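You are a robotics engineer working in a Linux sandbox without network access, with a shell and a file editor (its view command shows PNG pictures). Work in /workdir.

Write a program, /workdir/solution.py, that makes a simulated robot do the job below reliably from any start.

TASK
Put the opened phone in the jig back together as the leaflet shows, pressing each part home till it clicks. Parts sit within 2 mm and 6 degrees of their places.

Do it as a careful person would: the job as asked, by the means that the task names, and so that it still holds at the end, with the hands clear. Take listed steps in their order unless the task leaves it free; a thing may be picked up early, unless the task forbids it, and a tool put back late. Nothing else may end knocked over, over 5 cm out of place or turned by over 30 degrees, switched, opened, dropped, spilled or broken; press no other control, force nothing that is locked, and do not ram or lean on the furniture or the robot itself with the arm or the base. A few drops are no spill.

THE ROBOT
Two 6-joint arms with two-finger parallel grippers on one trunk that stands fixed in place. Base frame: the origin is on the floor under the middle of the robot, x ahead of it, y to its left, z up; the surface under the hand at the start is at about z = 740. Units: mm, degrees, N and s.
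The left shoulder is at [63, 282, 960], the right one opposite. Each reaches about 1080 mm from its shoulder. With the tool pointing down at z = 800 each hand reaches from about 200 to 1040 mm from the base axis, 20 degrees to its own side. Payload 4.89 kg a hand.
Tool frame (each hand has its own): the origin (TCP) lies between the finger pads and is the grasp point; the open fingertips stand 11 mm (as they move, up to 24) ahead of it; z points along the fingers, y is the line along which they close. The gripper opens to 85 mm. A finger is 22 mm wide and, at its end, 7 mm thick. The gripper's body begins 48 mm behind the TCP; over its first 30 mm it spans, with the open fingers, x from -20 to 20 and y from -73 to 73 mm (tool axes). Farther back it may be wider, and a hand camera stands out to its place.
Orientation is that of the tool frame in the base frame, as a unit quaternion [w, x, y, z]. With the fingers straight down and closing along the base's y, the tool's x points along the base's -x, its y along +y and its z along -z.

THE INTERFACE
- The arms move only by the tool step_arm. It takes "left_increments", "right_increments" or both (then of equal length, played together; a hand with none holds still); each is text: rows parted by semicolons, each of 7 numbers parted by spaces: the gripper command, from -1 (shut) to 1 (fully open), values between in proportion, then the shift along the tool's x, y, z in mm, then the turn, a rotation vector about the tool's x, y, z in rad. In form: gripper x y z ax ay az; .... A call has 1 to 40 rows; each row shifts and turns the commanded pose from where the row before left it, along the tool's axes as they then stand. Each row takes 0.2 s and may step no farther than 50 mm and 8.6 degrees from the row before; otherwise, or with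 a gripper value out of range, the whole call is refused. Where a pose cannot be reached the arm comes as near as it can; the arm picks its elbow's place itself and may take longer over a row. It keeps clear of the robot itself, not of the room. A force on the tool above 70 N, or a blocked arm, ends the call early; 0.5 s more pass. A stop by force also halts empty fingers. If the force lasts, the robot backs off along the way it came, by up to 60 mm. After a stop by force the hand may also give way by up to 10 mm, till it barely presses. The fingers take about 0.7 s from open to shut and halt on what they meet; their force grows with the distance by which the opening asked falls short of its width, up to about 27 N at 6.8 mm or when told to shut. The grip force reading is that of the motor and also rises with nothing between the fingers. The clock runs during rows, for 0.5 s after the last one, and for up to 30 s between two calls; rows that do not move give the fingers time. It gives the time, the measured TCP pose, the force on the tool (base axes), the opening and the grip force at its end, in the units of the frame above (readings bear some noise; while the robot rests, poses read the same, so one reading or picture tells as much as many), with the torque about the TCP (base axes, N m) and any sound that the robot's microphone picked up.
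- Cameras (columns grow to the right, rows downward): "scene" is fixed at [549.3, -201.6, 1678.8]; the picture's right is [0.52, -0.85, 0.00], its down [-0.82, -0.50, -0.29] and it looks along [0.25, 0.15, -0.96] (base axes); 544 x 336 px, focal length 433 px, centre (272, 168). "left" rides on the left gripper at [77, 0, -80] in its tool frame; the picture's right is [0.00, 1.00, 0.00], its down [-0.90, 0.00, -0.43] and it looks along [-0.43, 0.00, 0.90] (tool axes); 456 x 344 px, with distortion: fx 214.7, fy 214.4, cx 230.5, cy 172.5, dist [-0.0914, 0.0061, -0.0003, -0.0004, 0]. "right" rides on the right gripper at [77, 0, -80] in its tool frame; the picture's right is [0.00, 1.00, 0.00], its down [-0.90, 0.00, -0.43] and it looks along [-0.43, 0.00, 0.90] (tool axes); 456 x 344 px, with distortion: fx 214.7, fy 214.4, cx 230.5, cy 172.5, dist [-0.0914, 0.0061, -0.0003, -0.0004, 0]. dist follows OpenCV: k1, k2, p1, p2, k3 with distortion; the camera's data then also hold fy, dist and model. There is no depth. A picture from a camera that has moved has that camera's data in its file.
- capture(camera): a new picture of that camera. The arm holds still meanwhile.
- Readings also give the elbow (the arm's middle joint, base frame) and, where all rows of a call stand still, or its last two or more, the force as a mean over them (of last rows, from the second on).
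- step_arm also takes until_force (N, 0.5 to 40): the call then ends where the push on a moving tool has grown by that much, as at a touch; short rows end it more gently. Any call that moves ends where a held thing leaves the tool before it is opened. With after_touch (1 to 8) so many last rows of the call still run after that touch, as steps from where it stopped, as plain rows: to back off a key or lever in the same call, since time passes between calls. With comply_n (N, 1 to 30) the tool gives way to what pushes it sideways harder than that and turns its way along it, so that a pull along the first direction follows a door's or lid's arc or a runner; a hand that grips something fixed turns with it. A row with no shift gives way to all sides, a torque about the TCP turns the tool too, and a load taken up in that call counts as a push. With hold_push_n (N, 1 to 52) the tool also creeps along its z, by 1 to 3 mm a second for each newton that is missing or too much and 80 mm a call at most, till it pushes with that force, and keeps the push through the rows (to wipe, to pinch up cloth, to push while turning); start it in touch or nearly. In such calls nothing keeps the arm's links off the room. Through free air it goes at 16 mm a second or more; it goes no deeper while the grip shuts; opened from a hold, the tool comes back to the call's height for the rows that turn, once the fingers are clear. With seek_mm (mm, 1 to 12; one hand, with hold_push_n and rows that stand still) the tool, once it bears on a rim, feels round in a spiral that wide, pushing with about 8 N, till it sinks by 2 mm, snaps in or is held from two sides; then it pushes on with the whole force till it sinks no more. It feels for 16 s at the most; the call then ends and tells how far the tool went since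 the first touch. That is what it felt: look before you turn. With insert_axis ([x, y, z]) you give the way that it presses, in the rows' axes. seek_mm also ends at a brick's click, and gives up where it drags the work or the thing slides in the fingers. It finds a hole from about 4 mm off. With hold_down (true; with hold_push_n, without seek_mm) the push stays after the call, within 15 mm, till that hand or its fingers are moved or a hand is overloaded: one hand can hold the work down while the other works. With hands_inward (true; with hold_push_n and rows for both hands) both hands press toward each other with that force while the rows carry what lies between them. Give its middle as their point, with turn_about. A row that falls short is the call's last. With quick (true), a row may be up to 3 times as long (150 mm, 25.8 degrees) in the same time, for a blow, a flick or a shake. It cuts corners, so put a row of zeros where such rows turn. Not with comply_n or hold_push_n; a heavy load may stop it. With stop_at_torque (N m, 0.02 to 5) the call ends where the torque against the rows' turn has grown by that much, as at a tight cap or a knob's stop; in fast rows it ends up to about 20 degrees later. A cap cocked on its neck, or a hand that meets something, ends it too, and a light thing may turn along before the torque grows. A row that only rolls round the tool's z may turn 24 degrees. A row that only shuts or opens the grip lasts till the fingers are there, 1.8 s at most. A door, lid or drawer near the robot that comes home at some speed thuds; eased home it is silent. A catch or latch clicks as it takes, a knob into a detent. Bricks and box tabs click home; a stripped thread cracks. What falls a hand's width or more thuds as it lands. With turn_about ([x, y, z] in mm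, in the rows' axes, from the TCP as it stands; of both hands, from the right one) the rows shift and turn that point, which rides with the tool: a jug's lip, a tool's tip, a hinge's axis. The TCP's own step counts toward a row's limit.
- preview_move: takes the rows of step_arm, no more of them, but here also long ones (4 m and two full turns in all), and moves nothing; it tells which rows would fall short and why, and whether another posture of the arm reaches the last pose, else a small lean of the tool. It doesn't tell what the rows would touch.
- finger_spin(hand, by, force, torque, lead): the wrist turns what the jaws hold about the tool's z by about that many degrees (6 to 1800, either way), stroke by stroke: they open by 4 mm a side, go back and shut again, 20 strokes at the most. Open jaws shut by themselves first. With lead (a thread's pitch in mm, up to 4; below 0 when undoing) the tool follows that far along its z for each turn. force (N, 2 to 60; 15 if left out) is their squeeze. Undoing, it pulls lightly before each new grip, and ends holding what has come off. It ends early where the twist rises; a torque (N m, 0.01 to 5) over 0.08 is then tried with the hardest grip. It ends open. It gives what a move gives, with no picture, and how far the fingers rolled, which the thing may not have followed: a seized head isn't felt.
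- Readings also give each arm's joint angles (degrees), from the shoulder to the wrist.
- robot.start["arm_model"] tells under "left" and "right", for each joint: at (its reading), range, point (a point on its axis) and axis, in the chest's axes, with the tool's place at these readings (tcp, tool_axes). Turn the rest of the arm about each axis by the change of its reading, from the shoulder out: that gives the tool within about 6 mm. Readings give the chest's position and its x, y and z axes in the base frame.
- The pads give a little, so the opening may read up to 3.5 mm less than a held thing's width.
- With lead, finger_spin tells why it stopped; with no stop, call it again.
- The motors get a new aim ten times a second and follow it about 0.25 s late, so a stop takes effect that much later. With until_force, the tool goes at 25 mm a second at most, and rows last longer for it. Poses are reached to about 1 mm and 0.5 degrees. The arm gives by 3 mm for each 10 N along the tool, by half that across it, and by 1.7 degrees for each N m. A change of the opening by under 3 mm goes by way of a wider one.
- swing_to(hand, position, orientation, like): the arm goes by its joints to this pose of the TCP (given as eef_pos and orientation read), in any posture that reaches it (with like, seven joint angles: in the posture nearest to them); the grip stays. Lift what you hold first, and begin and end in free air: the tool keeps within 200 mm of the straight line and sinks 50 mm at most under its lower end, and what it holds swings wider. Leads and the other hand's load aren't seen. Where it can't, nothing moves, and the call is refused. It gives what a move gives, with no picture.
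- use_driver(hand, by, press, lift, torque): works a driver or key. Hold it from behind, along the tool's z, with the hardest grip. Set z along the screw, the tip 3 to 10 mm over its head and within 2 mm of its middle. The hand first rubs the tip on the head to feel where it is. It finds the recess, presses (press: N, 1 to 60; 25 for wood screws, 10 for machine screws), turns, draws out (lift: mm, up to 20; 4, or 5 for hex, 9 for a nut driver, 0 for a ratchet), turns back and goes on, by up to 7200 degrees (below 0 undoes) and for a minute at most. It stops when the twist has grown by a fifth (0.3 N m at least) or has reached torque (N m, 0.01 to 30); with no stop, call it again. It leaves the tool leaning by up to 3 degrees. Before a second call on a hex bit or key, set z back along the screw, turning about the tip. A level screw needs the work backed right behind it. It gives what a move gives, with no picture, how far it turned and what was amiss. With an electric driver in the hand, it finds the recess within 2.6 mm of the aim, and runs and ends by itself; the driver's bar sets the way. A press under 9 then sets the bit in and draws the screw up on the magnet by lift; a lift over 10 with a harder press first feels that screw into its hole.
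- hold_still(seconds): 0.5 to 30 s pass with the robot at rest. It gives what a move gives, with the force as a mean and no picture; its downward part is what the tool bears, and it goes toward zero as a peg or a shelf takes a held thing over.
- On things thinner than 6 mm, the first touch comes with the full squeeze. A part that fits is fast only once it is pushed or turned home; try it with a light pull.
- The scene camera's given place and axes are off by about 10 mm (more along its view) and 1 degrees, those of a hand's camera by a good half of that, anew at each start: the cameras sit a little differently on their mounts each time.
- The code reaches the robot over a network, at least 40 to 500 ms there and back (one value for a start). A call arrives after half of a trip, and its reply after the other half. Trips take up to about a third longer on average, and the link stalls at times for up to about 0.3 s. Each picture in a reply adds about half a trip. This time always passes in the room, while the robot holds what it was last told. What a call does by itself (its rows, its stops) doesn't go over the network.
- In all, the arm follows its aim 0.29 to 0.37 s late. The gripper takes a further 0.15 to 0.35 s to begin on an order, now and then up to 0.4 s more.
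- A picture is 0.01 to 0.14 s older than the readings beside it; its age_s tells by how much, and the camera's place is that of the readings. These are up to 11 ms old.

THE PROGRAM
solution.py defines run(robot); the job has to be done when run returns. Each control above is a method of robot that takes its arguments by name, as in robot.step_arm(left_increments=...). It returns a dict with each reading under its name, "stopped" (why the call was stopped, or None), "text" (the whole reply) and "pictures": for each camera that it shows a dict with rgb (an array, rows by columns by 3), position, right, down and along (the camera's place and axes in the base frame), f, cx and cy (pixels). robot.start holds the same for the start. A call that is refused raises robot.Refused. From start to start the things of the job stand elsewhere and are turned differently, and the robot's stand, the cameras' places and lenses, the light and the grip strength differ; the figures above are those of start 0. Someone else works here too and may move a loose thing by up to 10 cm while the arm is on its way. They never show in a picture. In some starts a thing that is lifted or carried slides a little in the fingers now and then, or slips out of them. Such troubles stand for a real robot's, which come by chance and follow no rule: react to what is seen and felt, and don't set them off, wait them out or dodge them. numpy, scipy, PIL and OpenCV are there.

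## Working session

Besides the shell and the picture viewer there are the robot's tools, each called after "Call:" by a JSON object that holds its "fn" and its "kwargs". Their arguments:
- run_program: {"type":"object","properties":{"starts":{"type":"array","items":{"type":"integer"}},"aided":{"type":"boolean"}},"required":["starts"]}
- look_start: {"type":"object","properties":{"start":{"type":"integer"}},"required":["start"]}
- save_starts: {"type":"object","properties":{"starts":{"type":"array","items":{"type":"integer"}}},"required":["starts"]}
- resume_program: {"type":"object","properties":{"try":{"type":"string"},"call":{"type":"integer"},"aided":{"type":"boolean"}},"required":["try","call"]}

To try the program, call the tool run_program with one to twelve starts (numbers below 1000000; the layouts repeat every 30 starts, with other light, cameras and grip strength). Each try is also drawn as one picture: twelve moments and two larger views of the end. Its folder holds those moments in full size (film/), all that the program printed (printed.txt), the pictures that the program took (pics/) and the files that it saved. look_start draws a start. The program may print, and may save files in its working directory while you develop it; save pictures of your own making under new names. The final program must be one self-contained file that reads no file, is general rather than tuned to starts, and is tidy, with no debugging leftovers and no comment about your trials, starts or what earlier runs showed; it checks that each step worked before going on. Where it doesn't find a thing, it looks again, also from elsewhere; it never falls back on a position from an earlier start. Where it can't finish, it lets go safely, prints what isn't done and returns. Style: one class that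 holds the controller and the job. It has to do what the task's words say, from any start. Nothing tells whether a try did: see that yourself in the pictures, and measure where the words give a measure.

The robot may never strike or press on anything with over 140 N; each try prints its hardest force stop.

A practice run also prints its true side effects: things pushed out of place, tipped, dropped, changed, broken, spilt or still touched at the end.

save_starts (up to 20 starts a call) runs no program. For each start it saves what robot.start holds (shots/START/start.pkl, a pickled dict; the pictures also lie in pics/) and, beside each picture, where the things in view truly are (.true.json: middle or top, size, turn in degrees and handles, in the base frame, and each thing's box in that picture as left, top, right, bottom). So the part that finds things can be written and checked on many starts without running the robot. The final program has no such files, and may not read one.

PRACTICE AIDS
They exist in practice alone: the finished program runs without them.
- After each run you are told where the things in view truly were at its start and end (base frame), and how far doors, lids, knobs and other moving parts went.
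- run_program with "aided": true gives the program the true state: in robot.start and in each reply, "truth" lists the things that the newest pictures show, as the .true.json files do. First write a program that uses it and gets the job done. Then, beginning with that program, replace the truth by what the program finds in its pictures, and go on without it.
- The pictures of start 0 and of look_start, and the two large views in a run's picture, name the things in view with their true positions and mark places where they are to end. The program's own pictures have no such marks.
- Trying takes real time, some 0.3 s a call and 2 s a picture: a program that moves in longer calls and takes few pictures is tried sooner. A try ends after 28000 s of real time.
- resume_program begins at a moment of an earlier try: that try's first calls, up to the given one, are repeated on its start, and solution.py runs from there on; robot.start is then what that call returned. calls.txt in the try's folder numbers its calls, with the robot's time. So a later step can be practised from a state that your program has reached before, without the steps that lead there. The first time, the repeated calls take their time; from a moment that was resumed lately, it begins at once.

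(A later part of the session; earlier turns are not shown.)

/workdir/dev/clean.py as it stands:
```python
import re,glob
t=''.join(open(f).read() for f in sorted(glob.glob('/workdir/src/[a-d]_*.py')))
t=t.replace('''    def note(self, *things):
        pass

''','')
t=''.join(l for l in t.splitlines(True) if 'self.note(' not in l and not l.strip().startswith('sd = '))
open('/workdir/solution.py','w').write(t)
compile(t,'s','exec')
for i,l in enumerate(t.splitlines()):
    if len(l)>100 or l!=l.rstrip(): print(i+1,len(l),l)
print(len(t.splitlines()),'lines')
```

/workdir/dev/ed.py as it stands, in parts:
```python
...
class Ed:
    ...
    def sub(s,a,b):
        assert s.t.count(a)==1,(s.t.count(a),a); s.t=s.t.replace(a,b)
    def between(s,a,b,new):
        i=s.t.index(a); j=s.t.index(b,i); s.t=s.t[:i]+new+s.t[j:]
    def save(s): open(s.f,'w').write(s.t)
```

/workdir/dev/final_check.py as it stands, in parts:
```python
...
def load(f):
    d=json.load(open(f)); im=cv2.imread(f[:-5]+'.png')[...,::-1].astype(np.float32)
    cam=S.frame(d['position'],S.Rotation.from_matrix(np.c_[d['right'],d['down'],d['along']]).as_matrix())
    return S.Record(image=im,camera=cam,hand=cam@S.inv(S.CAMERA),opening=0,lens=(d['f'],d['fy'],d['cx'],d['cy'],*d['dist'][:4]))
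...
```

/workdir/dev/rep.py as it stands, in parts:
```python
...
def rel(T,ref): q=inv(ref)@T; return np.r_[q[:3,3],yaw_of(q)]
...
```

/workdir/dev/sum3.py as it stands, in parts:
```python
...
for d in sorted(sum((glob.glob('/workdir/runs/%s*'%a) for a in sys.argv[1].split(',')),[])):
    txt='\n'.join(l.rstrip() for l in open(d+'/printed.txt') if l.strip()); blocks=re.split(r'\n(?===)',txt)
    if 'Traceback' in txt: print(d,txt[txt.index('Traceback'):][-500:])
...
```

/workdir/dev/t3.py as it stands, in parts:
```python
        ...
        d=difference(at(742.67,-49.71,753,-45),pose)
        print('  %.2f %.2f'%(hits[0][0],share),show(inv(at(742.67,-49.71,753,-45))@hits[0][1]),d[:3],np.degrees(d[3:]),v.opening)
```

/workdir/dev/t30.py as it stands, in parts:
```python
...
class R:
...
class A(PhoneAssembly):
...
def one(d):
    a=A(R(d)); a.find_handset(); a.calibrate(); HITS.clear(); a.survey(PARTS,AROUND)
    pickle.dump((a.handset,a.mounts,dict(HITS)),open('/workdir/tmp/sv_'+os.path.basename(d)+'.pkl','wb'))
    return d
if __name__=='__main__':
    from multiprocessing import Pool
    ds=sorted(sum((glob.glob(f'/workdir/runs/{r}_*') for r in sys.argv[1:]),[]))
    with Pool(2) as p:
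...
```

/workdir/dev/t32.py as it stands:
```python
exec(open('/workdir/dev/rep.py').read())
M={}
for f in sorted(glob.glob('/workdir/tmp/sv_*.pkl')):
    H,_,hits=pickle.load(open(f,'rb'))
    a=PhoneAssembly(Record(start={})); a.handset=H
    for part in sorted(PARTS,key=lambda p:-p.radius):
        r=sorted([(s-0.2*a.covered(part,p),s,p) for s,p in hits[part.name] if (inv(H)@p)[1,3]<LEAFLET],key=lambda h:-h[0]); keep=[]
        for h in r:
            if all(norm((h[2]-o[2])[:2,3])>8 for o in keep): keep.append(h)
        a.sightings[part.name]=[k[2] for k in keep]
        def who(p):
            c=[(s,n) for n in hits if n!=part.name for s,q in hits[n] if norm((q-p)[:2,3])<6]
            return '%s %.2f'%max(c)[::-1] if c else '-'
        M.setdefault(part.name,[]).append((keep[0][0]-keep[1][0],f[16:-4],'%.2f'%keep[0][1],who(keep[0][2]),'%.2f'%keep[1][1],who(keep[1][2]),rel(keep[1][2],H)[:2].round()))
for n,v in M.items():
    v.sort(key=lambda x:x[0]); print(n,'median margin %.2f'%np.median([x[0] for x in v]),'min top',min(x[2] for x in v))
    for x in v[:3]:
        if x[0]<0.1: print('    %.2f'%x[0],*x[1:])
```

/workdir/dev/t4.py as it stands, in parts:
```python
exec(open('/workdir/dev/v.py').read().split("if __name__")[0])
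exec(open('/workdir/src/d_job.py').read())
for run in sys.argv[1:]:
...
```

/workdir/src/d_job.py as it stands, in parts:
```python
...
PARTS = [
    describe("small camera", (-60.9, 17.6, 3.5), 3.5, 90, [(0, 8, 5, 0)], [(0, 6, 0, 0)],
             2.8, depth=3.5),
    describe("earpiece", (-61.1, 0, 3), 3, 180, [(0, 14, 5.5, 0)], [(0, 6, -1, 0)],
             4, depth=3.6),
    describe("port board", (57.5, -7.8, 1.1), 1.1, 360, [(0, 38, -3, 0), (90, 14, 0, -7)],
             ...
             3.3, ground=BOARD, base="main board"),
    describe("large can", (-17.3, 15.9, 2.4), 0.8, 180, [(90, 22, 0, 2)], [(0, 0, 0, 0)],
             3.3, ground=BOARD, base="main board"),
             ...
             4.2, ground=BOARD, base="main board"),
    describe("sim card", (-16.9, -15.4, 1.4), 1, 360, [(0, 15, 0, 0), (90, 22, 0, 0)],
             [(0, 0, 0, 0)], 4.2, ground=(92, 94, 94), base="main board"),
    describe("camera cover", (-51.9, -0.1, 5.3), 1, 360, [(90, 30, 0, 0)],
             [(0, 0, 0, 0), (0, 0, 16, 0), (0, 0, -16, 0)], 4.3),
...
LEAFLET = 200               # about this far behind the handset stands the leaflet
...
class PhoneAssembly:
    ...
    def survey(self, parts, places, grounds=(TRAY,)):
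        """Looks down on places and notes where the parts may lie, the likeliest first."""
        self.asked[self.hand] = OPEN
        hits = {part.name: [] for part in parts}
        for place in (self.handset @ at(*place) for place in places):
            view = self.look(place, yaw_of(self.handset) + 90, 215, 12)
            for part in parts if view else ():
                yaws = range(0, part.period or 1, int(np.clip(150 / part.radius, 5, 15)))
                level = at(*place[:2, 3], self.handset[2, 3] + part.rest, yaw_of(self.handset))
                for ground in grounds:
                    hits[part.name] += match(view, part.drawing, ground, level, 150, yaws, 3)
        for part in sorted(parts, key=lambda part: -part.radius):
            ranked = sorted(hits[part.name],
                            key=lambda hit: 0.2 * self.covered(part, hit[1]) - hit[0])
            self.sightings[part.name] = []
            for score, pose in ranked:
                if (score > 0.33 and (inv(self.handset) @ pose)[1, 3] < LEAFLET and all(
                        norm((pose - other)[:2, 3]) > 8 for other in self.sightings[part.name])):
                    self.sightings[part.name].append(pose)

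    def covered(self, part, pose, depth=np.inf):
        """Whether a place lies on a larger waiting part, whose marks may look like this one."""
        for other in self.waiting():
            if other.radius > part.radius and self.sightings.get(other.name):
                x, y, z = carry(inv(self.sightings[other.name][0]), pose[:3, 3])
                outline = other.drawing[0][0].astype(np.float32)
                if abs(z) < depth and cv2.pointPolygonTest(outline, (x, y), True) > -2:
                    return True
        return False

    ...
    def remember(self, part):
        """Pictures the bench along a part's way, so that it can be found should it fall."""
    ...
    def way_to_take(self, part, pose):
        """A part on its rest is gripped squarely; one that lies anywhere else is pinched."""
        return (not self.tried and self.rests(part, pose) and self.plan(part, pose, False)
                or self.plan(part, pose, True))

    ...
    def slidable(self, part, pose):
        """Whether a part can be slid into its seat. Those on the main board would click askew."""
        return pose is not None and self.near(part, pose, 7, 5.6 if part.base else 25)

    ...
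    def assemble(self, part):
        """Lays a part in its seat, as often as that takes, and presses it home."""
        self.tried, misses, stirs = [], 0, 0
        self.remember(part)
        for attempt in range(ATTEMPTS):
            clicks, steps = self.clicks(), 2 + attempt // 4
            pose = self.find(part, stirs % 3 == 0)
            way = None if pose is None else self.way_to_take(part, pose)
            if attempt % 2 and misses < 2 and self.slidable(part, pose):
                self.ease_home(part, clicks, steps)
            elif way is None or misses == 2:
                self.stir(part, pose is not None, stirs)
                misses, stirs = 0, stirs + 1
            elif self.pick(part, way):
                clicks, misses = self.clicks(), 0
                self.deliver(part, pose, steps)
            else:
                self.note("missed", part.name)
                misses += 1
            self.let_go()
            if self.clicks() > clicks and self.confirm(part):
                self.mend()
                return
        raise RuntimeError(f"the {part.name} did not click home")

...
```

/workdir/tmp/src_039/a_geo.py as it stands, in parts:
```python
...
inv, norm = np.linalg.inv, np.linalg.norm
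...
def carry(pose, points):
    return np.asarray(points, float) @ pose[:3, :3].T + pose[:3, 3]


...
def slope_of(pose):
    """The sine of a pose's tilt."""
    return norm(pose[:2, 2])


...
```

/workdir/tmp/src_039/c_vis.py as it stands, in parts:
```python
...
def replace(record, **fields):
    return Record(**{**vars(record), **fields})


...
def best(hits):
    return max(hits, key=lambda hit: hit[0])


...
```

```bash
cd /workdir && cat > dev/t33.py <<'EOF'
import sys; sys.argv=sys.argv[:1]
src=open('/workdir/dev/t30.py').read().split("if __name__")[0]; exec(src)
import re
P={p.name:p for p in PARTS}
def go(run,name,first,what,k=0,guess=None):
    d='/workdir/runs/'+run; a=A(R(d)); a.handset,a.mounts,hits=pickle.load(open('/workdir/tmp/sv_'+run+'.pkl','rb'))
    a.note=lambda w,*x: print(run,w,x[0],'%.2f %.2f'%x[1:3],'z %.1f'%(x[3][2,3]-a.handset[2,3]),'slope*r %.1f'%(slope_of(x[3])*P[name].radius))
    a.robot.i=[os.path.basename(f).split('_')[0] for f in a.robot.fs].index(first)
    g=best(hits[guess or name])[1]
    print('  ->',getattr(a,what)(P[name],g) is not None)
go('040_start91','large can','340','measure',guess='sim card'); go('040_start91','large can','349','measure')
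go('040_start95','camera cover','502','measure'); go('040_start95','camera cover','507','examine')
D={}
for d in sum((glob.glob('/workdir/runs/%s_*'%r) for r in ('034','036','038')),[]):
    if d.endswith(('034_start47','034_start49')): continue
    for b in re.split(r'\n(?===)',open(d+'/printed.txt').read())[1:]:
        name=b[3:].split(' t ')[0]; m=re.search(r'measured m([\d.]+) q([\d.]+) tilt (\d+) g\d \[([^\]]*)\]',b)
        if m: D.setdefault(name,[]).append((float(m[1])+float(m[2]),np.sin(np.radians(int(m[3])))*P[name].radius,float(m[4].split()[2])-P[name].rest))
for n,v in D.items():
    v=np.array(v); print('%-13s'%n,len(v),'merit',np.sort(v[:,0])[:4],'tilt*r',np.sort(v[:,1])[-3:],'dz',np.sort(v[:,2])[[0,1,-2,-1]])
EOF
python3 dev/t33.py
```

```text
040_start91 measured large can 0.45 0.63 z -0.9 slope*r 1.7
  -> False
  -> False
040_start95 measured camera cover 0.63 0.98 z -2.1 slope*r 2.9
  -> False
040_start95 examined camera cover 1.59 0.94 z 0.6 slope*r 0.2
  -> True
small camera  32 merit [1.38 1.4  1.44 1.45] tilt*r [0.49 0.59 1.08] dz [-1.13 -0.95  0.42  0.45]
earpiece      32 merit [1.55 1.56 1.59 1.61] tilt*r [1.19 1.45 1.58] dz [-1.11 -0.44  1.2   1.34]
port board    32 merit [1.62 1.63 1.64 1.65] tilt*r [1.41 1.41 1.41] dz [-0.85 -0.85  0.39  0.44]
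coin motor    32 merit [1.43 1.55 1.65 1.66] tilt*r [0.78 0.78 1.29] dz [-0.56 -0.53  0.79  0.92]
main board    32 merit [1.33 1.39 1.42 1.43] tilt*r [1.92 1.92 2.89] dz [-0.35 -0.34  1.32  1.66]
small can     32 merit [1.29 1.32 1.32 1.32] tilt*r [0.3  0.45 0.45] dz [-0.91 -0.75  0.71  0.87]
large can     32 merit [1.07 1.07 1.4  1.43] tilt*r [0.74 1.98 1.98] dz [-1.71 -0.91  0.39  0.64]
large camera  32 merit [1.53 1.57 1.57 1.58] tilt*r [0.41 0.41 0.54] dz [-0.91 -0.83  0.52  0.52]
sim card      32 merit [1.73 1.76 1.78 1.78] tilt*r [1.62 1.62 1.85] dz [-1.67 -1.28 -0.17 -0.13]
camera cover  32 merit [1.36 1.42 1.43 1.44] tilt*r [1.19 1.79 3.57] dz [-5.03 -2.88  0.46  0.82]
loudspeaker   32 merit [1.72 1.74 1.74 1.74] tilt*r [0.56 0.56 0.56] dz [-1.21 -0.83  0.43  0.67]
battery       32 merit [1.72 1.72 1.73 1.74] tilt*r [0.59 0.59 0.59] dz [-0.4  -0.36  0.41  0.51]
back cover    32 merit [1.4  1.43 1.47 1.48] tilt*r [0.   1.31 1.31] dz [-1.06 -1.   -0.23 -0.18]
```

```bash
cd /workdir && python3 - <<'EOF'
import sys; sys.path.insert(0,'dev')
from ed import Ed
e=Ed('src/d_job.py')
e.between('''        for part in sorted(parts, key=lambda part: -part.radius):
            ranked''','''    def covered(self''','''        firsts = [best(found) for found in hits.values() if found]
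        for part in sorted(parts, key=lambda part: -part.radius):
            self.sightings[part.name] = self.rank(part, hits[part.name], firsts)

    def rank(self, part, hits, firsts):
        """The places that look like a part. One in the jig or on another part counts less."""
        def merit(hit):
            score, pose = hit
            x, y, _ = abs(carry(inv(self.handset), pose[:3, 3]))
            taken = any(rival > score + 0.15 and norm((pose - place)[:2, 3]) < 8
                        for rival, place in firsts)
            return score - 0.2 * (x < 85 and y < 50 or taken or self.covered(part, pose))

        places = []
        for score, pose in sorted(hits, key=merit, reverse=True):
            if (score > 0.25 and (inv(self.handset) @ pose)[1, 3] < LEAFLET
                    and all(norm((pose - place)[:2, 3]) > 8 for place in places)):
                places.append(pose)
        return places

''')
e.sub('''            if attempt % 2 and misses < 2 and self.slidable(part, pose):
''','''            if way and not self.tried and norm((pose - self.before.rest)[:2, 3]) > 20:
                self.remember(part)
            elif attempt % 2 and misses < 2 and self.slidable(part, pose):
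''')
e.save()
t=open('dev/t32.py').read()
t=t.replace("s-0.2*a.covered(part,p)","s-0.2*(a.covered(part,p) or (abs(rel(p,H)[:2])<(85,50)).all() or any(best(h)[0]>s+.15 and norm((best(h)[1]-p)[:2,3])<8 for h in hits.values()))")
t=t.replace("        a.sightings[part.name]=[k[2] for k in keep]\n","        a.sightings[part.name]=a.rank(part,hits[part.name],[best(h) for h in hits.values()]); assert a.sightings[part.name][0] is keep[0][2]\n")
open('dev/t32.py','w').write(t)
EOF
python3 dev/t32.py
```

```text
back cover median margin 0.17 min top 0.38
    0.07 034_start41 0.42 - 0.34 - [-54. 104.]
    0.09 034_start45 0.41 - 0.32 - [50. 98.]
    0.09 038_start71 0.43 - 0.33 - [-53. 105.]
main board median margin 0.28 min top 0.33
    0.07 034_start41 0.33 - 0.27 - [248. -46.]
    0.10 038_start71 0.35 - 0.25 - [248. -44.]
camera cover median margin 0.29 min top 0.55
battery median margin 0.38 min top 0.68
loudspeaker median margin 0.36 min top 0.75
port board median margin 0.42 min top 0.70
large can median margin 0.26 min top 0.50
sim card median margin 0.55 min top 0.74
small can median margin 0.27 min top 0.48
    0.08 034_start41 0.50 - 0.43 large camera 0.61 [-203.   19.]
    0.10 038_start70 0.50 - 0.40 large camera 0.65 [-221.  102.]
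large camera median margin 0.21 min top 0.57
earpiece median margin 0.29 min top 0.56
small camera median margin 0.22 min top 0.64
coin motor median margin 0.39 min top 0.65
```

```bash
cd /workdir && python3 - <<'EOF'
import sys; sys.path.insert(0,'dev')
from ed import Ed
e=Ed('src/d_job.py')
e.sub('''            way = None if pose is None else self.way_to_take(part, pose)
            if way and not self.tried and norm((pose - self.before.rest)[:2, 3]) > 20:
                self.remember(part)
''','''            way = None if pose is None else self.way_to_take(part, pose)
            elsewhere = pose is not None and norm((pose - self.before.rest)[:2, 3]) > 20
            if elsewhere and not self.tried:
                self.remember(part)
''')
e.save()
EOF
python3 dev/clean.py && python3 -c "import solution" && rm -rf tmp/src_041 && cp -r src tmp/src_041 && md5sum solution.py
```

```text
1258 lines
ab906f758828d78d4b93aaf917d185f5  solution.py
```

Call:
{"fn": "run_program", "kwargs": {"starts": [96,97,98,99,100,101,102,103,104,105,106,107]}}

```text
start 96: the program ran to its end; ended at 998 s after 624 calls; force stops 0; side effects: none; picture: runs/041_start96/film.png
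truly, at the start (base frame, mm): earpiece middle [654.0, 117.0, 755.0], turned -43.0 degrees; green port board middle [874.0, -212.0, 755.0], turned -46.0 degrees; blue main board middle [540.0, 91.0, 754.0], turned 47.0 degrees; large shield can middle [569.0, 19.0, 753.0], turned -43.0 degrees; small shield can middle [610.0, 66.0, 753.0], turned -43.0 degrees; large camera middle [651.0, 205.0, 755.0], turned -43.0 degrees; sim card middle [934.0, -156.0, 753.0], turned -46.0 degrees; grey camera cover middle [602.0, 160.0, 752.0], turned -43.0 degrees; black loudspeaker middle [832.0, -169.0, 753.0], turned -46.0 degrees; orange-tipped battery middle [793.0, -248.0, 756.0], turned 134.0 degrees; teal back cover middle [815.0, 35.0, 758.0], turned -42.0 degrees; blue parts rest middle [599.0, 116.0, 746.0], turned -43.0 degrees; blue parts rest middle [854.0, -189.0, 746.0], turned -46.0 degrees; open handset middle [742.0, -50.0, 754.0], turned -45.0 degrees; blue parts rest middle [815.0, 35.0, 749.0], turned -42.0 degrees
truly, at the end (base frame, mm): green port board middle [777.0, -95.0, 755.0], turned -46.0 degrees; blue main board middle [739.0, -45.0, 754.0], turned -45.0 degrees; large shield can middle [737.0, -21.0, 755.0], turned -44.0 degrees; small shield can middle [698.0, -30.0, 755.0], turned -45.0 degrees; large camera middle [711.0, -17.0, 756.0], turned 46.0 degrees; grey camera cover middle [706.0, -12.0, 757.0], turned -45.0 degrees; black loudspeaker middle [783.0, -90.0, 757.0], turned -45.0 degrees; orange-tipped battery middle [751.0, -69.0, 756.0], turned -45.0 degrees; teal back cover middle [742.0, -49.0, 758.0], turned -45.0 degrees

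start 97: the program ran to its end; ended at 951 s after 615 calls; force stops 0; side effects: none; picture: runs/041_start97/film.png
truly, at the start (base frame, mm): earpiece middle [625.0, 100.0, 755.0], turned -43.0 degrees; green port board middle [946.0, -189.0, 755.0], turned -45.0 degrees; blue main board middle [511.0, 74.0, 754.0], turned 47.0 degrees; large shield can middle [539.0, 2.0, 753.0], turned -43.0 degrees; small shield can middle [580.0, 49.0, 753.0], turned -43.0 degrees; large camera middle [622.0, 187.0, 755.0], turned -43.0 degrees; sim card middle [1005.0, -133.0, 753.0], turned -45.0 degrees; grey camera cover middle [573.0, 143.0, 752.0], turned -43.0 degrees; black loudspeaker middle [904.0, -147.0, 753.0], turned -45.0 degrees; orange-tipped battery middle [867.0, -227.0, 756.0], turned 135.0 degrees; teal back cover middle [864.0, 14.0, 758.0], turned -50.0 degrees; blue parts rest middle [570.0, 99.0, 746.0], turned -43.0 degrees; open handset middle [742.0, -50.0, 754.0], turned -45.0 degrees; blue parts rest middle [864.0, 14.0, 749.0], turned -50.0 degrees; blue parts rest middle [926.0, -167.0, 746.0], turned -45.0 degrees
truly, at the end (base frame, mm): earpiece middle [699.0, -7.0, 755.0], turned -45.0 degrees; green port board middle [777.0, -96.0, 755.0], turned -44.0 degrees; blue main board middle [738.0, -46.0, 754.0], turned -45.0 degrees; large shield can middle [738.0, -23.0, 755.0], turned -45.0 degrees; small shield can middle [698.0, -31.0, 755.0], turned -45.0 degrees; large camera middle [711.0, -18.0, 756.0], turned 47.0 degrees; grey camera cover middle [706.0, -13.0, 757.0], turned -45.0 degrees; black loudspeaker middle [783.0, -91.0, 757.0], turned -45.0 degrees; orange-tipped battery middle [751.0, -70.0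, 756.0], turned -45.0 degrees; teal back cover middle [742.0, -50.0, 758.0], turned -45.0 degrees

start 98: the program ran to its end; ended at 954 s after 601 calls; force stops 0; side effects: none; picture: runs/041_start98/film.png
truly, at the start (base frame, mm): earpiece middle [623.0, 74.0, 755.0], turned -70.0 degrees; green port board middle [918.0, -191.0, 755.0], turned -55.0 degrees; blue main board middle [510.0, 103.0, 754.0], turned 20.0 degrees; large shield can middle [502.0, 26.0, 753.0], turned -70.0 degrees; small shield can middle [560.0, 49.0, 753.0], turned -70.0 degrees; large camera middle [660.0, 154.0, 755.0], turned -70.0 degrees; sim card middle [986.0, -145.0, 753.0], turned -55.0 degrees; grey camera cover middle [596.0, 137.0, 752.0], turned -70.0 degrees; black loudspeaker middle [883.0, -141.0, 753.0], turned -55.0 degrees; orange-tipped battery middle [832.0, -213.0, 756.0], turned 125.0 degrees; teal back cover middle [811.0, 37.0, 758.0], turned -37.0 degrees; open handset middle [742.0, -50.0, 754.0], turned -45.0 degrees; blue parts rest middle [574.0, 99.0, 746.0], turned -70.0 degrees; phone leaflet middle [907.0, 231.0, 873.0], turned -48.0 degrees; blue parts rest middle [902.0, -165.0, 746.0], turned -55.0 degrees; blue parts rest middle [811.0, 37.0, 749.0], turned -37.0 degrees
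truly, at the end (base frame, mm): green port board middle [777.0, -96.0, 755.0], turned -46.0 degrees; blue main board middle [738.0, -46.0, 754.0], turned -46.0 degrees; large shield can middle [737.0, -22.0, 755.0], turned -46.0 degrees; small shield can middle [698.0, -30.0, 755.0], turned -45.0 degrees; sim card middle [716.0, -44.0, 755.0], turned -45.0 degrees; grey camera cover middle [706.0, -13.0, 757.0], turned -45.0 degrees; black loudspeaker middle [783.0, -90.0, 757.0], turned -44.0 degrees; orange-tipped battery middle [751.0, -69.0, 756.0], turned -45.0 degrees; teal back cover middle [742.0, -49.0, 758.0], turned -45.0 degrees

start 99: the program ran to its end; ended at 996 s after 589 calls; force stops 0; side effects: none; picture: runs/041_start99/film.png
truly, at the start (base frame, mm): green port board middle [901.0, -227.0, 755.0], turned -33.0 degrees; blue main board middle [551.0, 131.0, 754.0], turned 27.0 degrees; large shield can middle [553.0, 53.0, 753.0], turned -63.0 degrees; small shield can middle [607.0, 84.0, 753.0], turned -63.0 degrees; large camera middle [694.0, 200.0, 755.0], turned -63.0 degrees; sim card middle [947.0, -159.0, 753.0], turned -33.0 degrees; grey camera cover middle [632.0, 175.0, 752.0], turned -63.0 degrees; black loudspeaker middle [851.0, -194.0, 753.0], turned -33.0 degrees; orange-tipped battery middle [831.0, -280.0, 756.0], turned 147.0 degrees; teal back cover middle [831.0, 28.0, 758.0], turned -45.0 degrees; blue parts rest middle [615.0, 135.0, 746.0], turned -63.0 degrees; open handset middle [742.0, -50.0, 754.0], turned -45.0 degrees; blue parts rest middle [877.0, -209.0, 746.0], turned -33.0 degrees; blue parts rest middle [831.0, 28.0, 749.0], turned -45.0 degrees
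truly, at the end (base frame, mm): green port board middle [777.0, -96.0, 755.0], turned -44.0 degrees; blue main board middle [738.0, -46.0, 754.0], turned -46.0 degrees; large shield can middle [737.0, -22.0, 755.0], turned -46.0 degrees; small shield can middle [698.0, -30.0, 755.0], turned -47.0 degrees; grey camera cover middle [706.0, -13.0, 757.0], turned -45.0 degrees; black loudspeaker middle [783.0, -90.0, 757.0], turned -45.0 degrees; orange-tipped battery middle [751.0, -69.0, 756.0], turned -45.0 degrees; teal back cover middle [742.0, -49.0, 758.0], turned -45.0 degrees

start 100: the program ran to its end; ended at 979 s after 589 calls; force stops 0; side effects: none; picture: runs/041_start100/film.png
truly, at the start (base frame, mm): earpiece middle [675.0, 93.0, 755.0], turned -34.0 degrees; green port board middle [867.0, -219.0, 755.0], turned -57.0 degrees; blue main board middle [566.0, 50.0, 754.0], turned 56.0 degrees; large shield can middle [605.0, -17.0, 753.0], turned -34.0 degrees; small shield can middle [638.0, 35.0, 753.0], turned -34.0 degrees; large camera middle [658.0, 179.0, 755.0], turned -34.0 degrees; sim card middle [937.0, -176.0, 753.0], turned -57.0 degrees; grey camera cover middle [616.0, 127.0, 752.0], turned -34.0 degrees; black loudspeaker middle [834.0, -168.0, 753.0], turned -57.0 degrees; orange-tipped battery middle [780.0, -238.0, 756.0], turned 123.0 degrees; teal back cover middle [834.0, 42.0, 758.0], turned -45.0 degrees; phone leaflet middle [940.0, 179.0, 873.0], turned -49.0 degrees; open handset middle [742.0, -50.0, 754.0], turned -45.0 degrees; blue parts rest middle [620.0, 84.0, 746.0], turned -34.0 degrees
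truly, at the end (base frame, mm): earpiece middle [699.0, -7.0, 755.0], turned -45.0 degrees; green port board middle [777.0, -96.0, 755.0], turned -46.0 degrees; blue main board middle [738.0, -46.0, 754.0], turned -45.0 degrees; large shield can middle [737.0, -22.0, 755.0], turned -45.0 degrees; small shield can middle [697.0, -31.0, 755.0], turned -45.0 degrees; large camera middle [710.0, -18.0, 756.0], turned 45.0 degrees; sim card middle [715.0, -44.0, 755.0], turned -45.0 degrees; grey camera cover middle [705.0, -13.0, 757.0], turned -45.0 degrees; black loudspeaker middle [783.0, -91.0, 757.0], turned -45.0 degrees; teal back cover middle [742.0, -50.0, 758.0], turned -45.0 degrees

start 101: the program ran to its end; ended at 1157 s after 647 calls; force stops 0; side effects: none; picture: runs/041_start101/film.png
truly, at the start (base frame, mm): earpiece middle [623.0, 21.0, 755.0], turned -38.0 degrees; small camera middle [653.0, 66.0, 755.0], turned -38.0 degrees; green port board middle [902.0, -230.0, 755.0], turned -56.0 degrees; blue main board middle [512.0, -14.0, 754.0], turned 52.0 degrees; large shield can middle [547.0, -84.0, 753.0], turned -38.0 degrees; small shield can middle [583.0, -34.0, 753.0], turned -38.0 degrees; large camera middle [612.0, 108.0, 755.0], turned -38.0 degrees; sim card middle [972.0, -186.0, 753.0], turned -56.0 degrees; grey camera cover middle [567.0, 60.0, 752.0], turned -38.0 degrees; black loudspeaker middle [869.0, -180.0, 753.0], turned -56.0 degrees; orange-tipped battery middle [816.0, -251.0, 756.0], turned 124.0 degrees; teal back cover middle [789.0, 52.0, 758.0], turned -46.0 degrees; phone leaflet middle [911.0, 218.0, 873.0], turned -49.0 degrees; blue parts rest middle [789.0, 52.0, 749.0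], turned -46.0 degrees; blue parts rest middle [569.0, 16.0, 746.0], turned -38.0 degrees; open handset middle [742.0, -50.0, 754.0], turned -45.0 degrees
truly, at the end (base frame, mm): earpiece middle [699.0, -6.0, 755.0], turned -44.0 degrees; small camera middle [712.0, 6.0, 755.0], turned 45.0 degrees; green port board middle [777.0, -96.0, 755.0], turned -45.0 degrees; blue main board middle [738.0, -46.0, 754.0], turned -45.0 degrees; large shield can middle [737.0, -22.0, 755.0], turned -45.0 degrees; small shield can middle [697.0, -31.0, 755.0], turned -45.0 degrees; large camera middle [710.0, -18.0, 756.0], turned 46.0 degrees; sim card middle [716.0, -44.0, 755.0], turned -44.0 degrees; grey camera cover middle [705.0, -13.0, 757.0], turned -45.0 degrees; black loudspeaker middle [783.0, -90.0, 757.0], turned -45.0 degrees; orange-tipped battery middle [751.0, -69.0, 756.0], turned -45.0 degrees; teal back cover middle [742.0, -50.0, 758.0], turned -45.0 degrees

start 102: the program ran to its end; ended at 1024 s after 645 calls; force stops 0; side effects: none; picture: runs/041_start102/film.png
truly, at the start (base frame, mm): earpiece middle [608.0, 86.0, 755.0], turned -25.0 degrees; green port board middle [924.0, -213.0, 755.0], turned -50.0 degrees; blue main board middle [507.0, 27.0, 754.0], turned 65.0 degrees; large shield can middle [556.0, -33.0, 753.0], turned -25.0 degrees; small shield can middle [581.0, 24.0, 753.0], turned -25.0 degrees; large camera middle [578.0, 169.0, 755.0], turned -25.0 degrees; sim card middle [988.0, -161.0, 753.0], turned -50.0 degrees; grey camera cover middle [545.0, 112.0, 752.0], turned -25.0 degrees; black loudspeaker middle [886.0, -167.0, 753.0], turned -50.0 degrees; orange-tipped battery middle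 [841.0, -243.0, 756.0], turned 130.0 degrees; teal back cover middle [804.0, 92.0, 758.0], turned -44.0 degrees; blue parts rest middle [556.0, 69.0, 746.0], turned -25.0 degrees; blue parts rest middle [804.0, 92.0, 749.0], turned -44.0 degrees; open handset middle [742.0, -50.0, 754.0], turned -45.0 degrees; phone leaflet middle [980.0, 156.0, 873.0], turned -45.0 degrees
truly, at the end (base frame, mm): earpiece middle [699.0, -6.0, 755.0], turned -45.0 degrees; green port board middle [778.0, -96.0, 755.0], turned -45.0 degrees; blue main board middle [739.0, -46.0, 754.0], turned -45.0 degrees; large shield can middle [737.0, -22.0, 755.0], turned -45.0 degrees; small shield can middle [698.0, -31.0, 755.0], turned -44.0 degrees; large camera middle [711.0, -18.0, 756.0], turned 45.0 degrees; grey camera cover middle [706.0, -13.0, 757.0], turned -45.0 degrees; black loudspeaker middle [783.0, -90.0, 757.0], turned -45.0 degrees; orange-tipped battery middle [751.0, -69.0, 756.0], turned -44.0 degrees; teal back cover middle [742.0, -50.0, 758.0], turned -45.0 degrees

start 103: the program ran to its end; ended at 1146 s after 620 calls; force stops 0; side effects: none; picture: runs/041_start103/film.png
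truly, at the start (base frame, mm): earpiece middle [665.0, 98.0, 755.0], turned -51.0 degrees; green port board middle [899.0, -208.0, 755.0], turned -29.0 degrees; blue main board middle [549.0, 88.0, 754.0], turned 39.0 degrees; large shield can middle [567.0, 13.0, 753.0], turned -51.0 degrees; small shield can middle [614.0, 54.0, 753.0], turned -51.0 degrees; large camera middle [675.0, 185.0, 755.0], turned -51.0 degrees; sim card middle [941.0, -138.0, 753.0], turned -29.0 degrees; grey camera cover middle [620.0, 148.0, 752.0], turned -51.0 degrees; black loudspeaker middle [847.0, -179.0, 753.0], turned -29.0 degrees; orange-tipped battery middle [832.0, -266.0, 756.0], turned 151.0 degrees; teal back cover middle [816.0, 31.0, 758.0], turned -41.0 degrees; blue parts rest middle [611.0, 105.0, 746.0], turned -51.0 degrees; blue parts rest middle [816.0, 31.0, 749.0], turned -41.0 degrees; phone leaflet middle [977.0, 130.0, 873.0], turned -46.0 degrees; open handset middle [742.0, -50.0, 754.0], turned -45.0 degrees
truly, at the end (base frame, mm): earpiece middle [699.0, -7.0, 755.0], turned -45.0 degrees; green port board middle [778.0, -96.0, 755.0], turned -45.0 degrees; blue main board middle [738.0, -46.0, 754.0], turned -45.0 degrees; large shield can middle [738.0, -22.0, 755.0], turned -45.0 degrees; small shield can middle [698.0, -31.0, 755.0], turned -46.0 degrees; large camera middle [711.0, -18.0, 756.0], turned -135.0 degrees; sim card middle [716.0, -44.0, 755.0], turned -45.0 degrees; grey camera cover middle [706.0, -13.0, 757.0], turned -45.0 degrees; black loudspeaker middle [783.0, -91.0, 757.0], turned -45.0 degrees; orange-tipped battery middle [751.0, -69.0, 756.0], turned -45.0 degrees; teal back cover middle [742.0, -50.0, 758.0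], turned -45.0 degrees

start 104: the program ran to its end; ended at 925 s after 646 calls; force stops 0; side effects: none; picture: runs/041_start104/film.png
truly, at the start (base frame, mm): earpiece middle [617.0, 60.0, 755.0], turned -33.0 degrees; green port board middle [885.0, -213.0, 755.0], turned -52.0 degrees; blue main board middle [509.0, 15.0, 754.0], turned 57.0 degrees; large shield can middle [549.0, -51.0, 753.0], turned -33.0 degrees; small shield can middle [581.0, 2.0, 753.0], turned -33.0 degrees; large camera middle [599.0, 146.0, 755.0], turned -33.0 degrees; sim card middle [951.0, -164.0, 753.0], turned -52.0 degrees; grey camera cover middle [558.0, 93.0, 752.0], turned -33.0 degrees; black loudspeaker middle [849.0, -166.0, 753.0], turned -52.0 degrees; orange-tipped battery middle [802.0, -240.0, 756.0], turned 128.0 degrees; teal back cover middle [829.0, 20.0, 758.0], turned -38.0 degrees; blue parts rest middle [563.0, 50.0, 746.0], turned -33.0 degrees; phone leaflet middle [919.0, 201.0, 873.0], turned -40.0 degrees; blue parts rest middle [829.0, 20.0, 749.0], turned -38.0 degrees; open handset middle [742.0, -50.0, 754.0], turned -45.0 degrees
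truly, at the end (base frame, mm): earpiece middle [699.0, -6.0, 755.0], turned -46.0 degrees; green port board middle [777.0, -96.0, 755.0], turned -44.0 degrees; blue main board middle [738.0, -45.0, 754.0], turned -45.0 degrees; large shield can middle [737.0, -22.0, 755.0], turned -46.0 degrees; small shield can middle [698.0, -30.0, 755.0], turned -46.0 degrees; large camera middle [711.0, -17.0, 756.0], turned 45.0 degrees; grey camera cover middle [706.0, -13.0, 757.0], turned -45.0 degrees; black loudspeaker middle [783.0, -90.0, 757.0], turned -45.0 degrees; orange-tipped battery middle [751.0, -69.0, 756.0], turned -45.0 degrees; teal back cover middle [742.0, -49.0, 758.0], turned -45.0 degrees

start 105: the program ran to its end; ended at 985 s after 618 calls; force stops 0; side effects: none; picture: runs/041_start105/film.png
truly, at the start (base frame, mm): earpiece middle [617.0, 72.0, 755.0], turned -26.0 degrees; small camera middle [637.0, 122.0, 755.0], turned -26.0 degrees; green port board middle [887.0, -239.0, 755.0], turned -41.0 degrees; blue main board middle [515.0, 14.0, 754.0], turned 64.0 degrees; large shield can middle [563.0, -47.0, 753.0], turned -26.0 degrees; small shield can middle [589.0, 10.0, 753.0], turned -26.0 degrees; large camera middle [588.0, 154.0, 755.0], turned -26.0 degrees; sim card middle [942.0, -178.0, 753.0], turned -41.0 degrees; grey camera cover middle [554.0, 98.0, 752.0], turned -26.0 degrees; black loudspeaker middle [841.0, -200.0, 753.0], turned -41.0 degrees; orange-tipped battery middle [810.0, -283.0, 756.0], turned 139.0 degrees; teal back cover middle [835.0, 0.0, 758.0], turned -46.0 degrees; blue parts rest middle [564.0, 55.0, 746.0], turned -26.0 degrees; blue parts rest middle [865.0,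 -218.0, 746.0], turned -41.0 degrees; phone leaflet middle [970.0, 176.0, 873.0], turned -43.0 degrees; open handset middle [742.0, -49.0, 754.0], turned -45.0 degrees
truly, at the end (base frame, mm): earpiece middle [699.0, -6.0, 755.0], turned -45.0 degrees; green port board middle [777.0, -96.0, 755.0], turned -45.0 degrees; blue main board middle [739.0, -46.0, 754.0], turned -45.0 degrees; large shield can middle [738.0, -22.0, 755.0], turned -46.0 degrees; small shield can middle [698.0, -30.0, 755.0], turned -48.0 degrees; large camera middle [711.0, -18.0, 756.0], turned 45.0 degrees; sim card middle [716.0, -44.0, 755.0], turned -45.0 degrees; grey camera cover middle [706.0, -13.0, 757.0], turned -46.0 degrees; black loudspeaker middle [783.0, -91.0, 757.0], turned -46.0 degrees; orange-tipped battery middle [751.0, -69.0, 756.0], turned -45.0 degrees; teal back cover middle [743.0, -50.0, 758.0], turned -45.0 degrees

start 106: the program ran to its end; ended at 1178 s after 634 calls; force stops 0; side effects: none; picture: runs/041_start106/film.png
truly, at the start (base frame, mm): earpiece middle [641.0, 122.0, 755.0], turned -16.0 degrees; small camera middle [652.0, 175.0, 755.0], turned -16.0 degrees; green port board middle [946.0, -139.0, 755.0], turned -41.0 degrees; blue main board middle [551.0, 47.0, 754.0], turned 74.0 degrees; large shield can middle [609.0, -5.0, 753.0], turned -16.0 degrees; small shield can middle [624.0, 56.0, 753.0], turned -16.0 degrees; large camera middle [598.0, 198.0, 755.0], turned -16.0 degrees; sim card middle [1001.0, -78.0, 753.0], turned -41.0 degrees; grey camera cover middle [575.0, 136.0, 752.0], turned -16.0 degrees; black loudspeaker middle [901.0, -99.0, 753.0], turned -41.0 degrees; orange-tipped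 battery middle [868.0, -181.0, 756.0], turned 139.0 degrees; teal back cover middle [865.0, 54.0, 758.0], turned -41.0 degrees; open handset middle [742.0, -50.0, 754.0], turned -45.0 degrees; blue parts rest middle [592.0, 96.0, 746.0], turned -16.0 degrees; phone leaflet middle [911.0, 237.0, 873.0], turned -44.0 degrees; blue parts rest middle [924.0, -117.0, 746.0], turned -41.0 degrees
truly, at the end (base frame, mm): teal back cover middle [742.0, -50.0, 758.0], turned -45.0 degrees

start 107: the program ran to its end; ended at 980 s after 630 calls; force stops 0; side effects: none; picture: runs/041_start107/film.png
truly, at the start (base frame, mm): earpiece middle [710.0, 131.0, 755.0], turned -62.0 degrees; green port board middle [879.0, -220.0, 755.0], turned -36.0 degrees; blue main board middle [594.0, 144.0, 754.0], turned 28.0 degrees; large shield can middle [597.0, 66.0, 753.0], turned -62.0 degrees; small shield can middle [651.0, 97.0, 753.0], turned -62.0 degrees; large camera middle [735.0, 215.0, 755.0], turned -62.0 degrees; sim card middle [930.0, -156.0, 753.0], turned -36.0 degrees; grey camera cover middle [674.0, 189.0, 752.0], turned -62.0 degrees; black loudspeaker middle [831.0, -185.0, 753.0], turned -36.0 degrees; orange-tipped battery middle [806.0, -269.0, 756.0], turned 144.0 degrees; teal back cover middle [914.0, 1.0, 758.0], turned -42.0 degrees; blue parts rest middle [657.0, 149.0, 746.0], turned -62.0 degrees; open handset middle [742.0, -50.0, 754.0], turned -45.0 degrees; blue parts rest middle [856.0, -201.0, 746.0], turned -36.0 degrees
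truly, at the end (base frame, mm): teal back cover middle [742.0, -49.0, 758.0], turned -45.0 degrees
```

```bash
cd /workdir && for d in runs/041_*; do echo -n "$(basename $d):$(wc -c < $d/printed.txt) "; cat $d/printed.txt; done; echo; python3 dev/extra.py 041; python3 dev/final_check.py 041 >/dev/null; ls tmp/extra_041*
```

```text
041_start100:0 041_start101:0 041_start102:0 041_start103:0 041_start104:0 041_start105:0 041_start106:0 041_start107:0 041_start96:0 041_start97:0 041_start98:0 041_start99:0 
041_start96 nominal
041_start97 nominal
041_start98 nominal
041_start99 nominal
041_start100 nominal
041_start101 nominal
041_start102 nominal
041_start103 nominal
041_start104 parts 13 pre 14 {'battery': 12} left pics 0
041_start105 nominal
041_start106 parts 13 pre 14 {'back cover': 16} left pics 10
041_start107 parts 13 pre 14 {'large camera': 16} left pics 12
tmp/extra_041_start104_11.png
tmp/extra_041_start106_12.png
tmp/extra_041_start107_7.png
```

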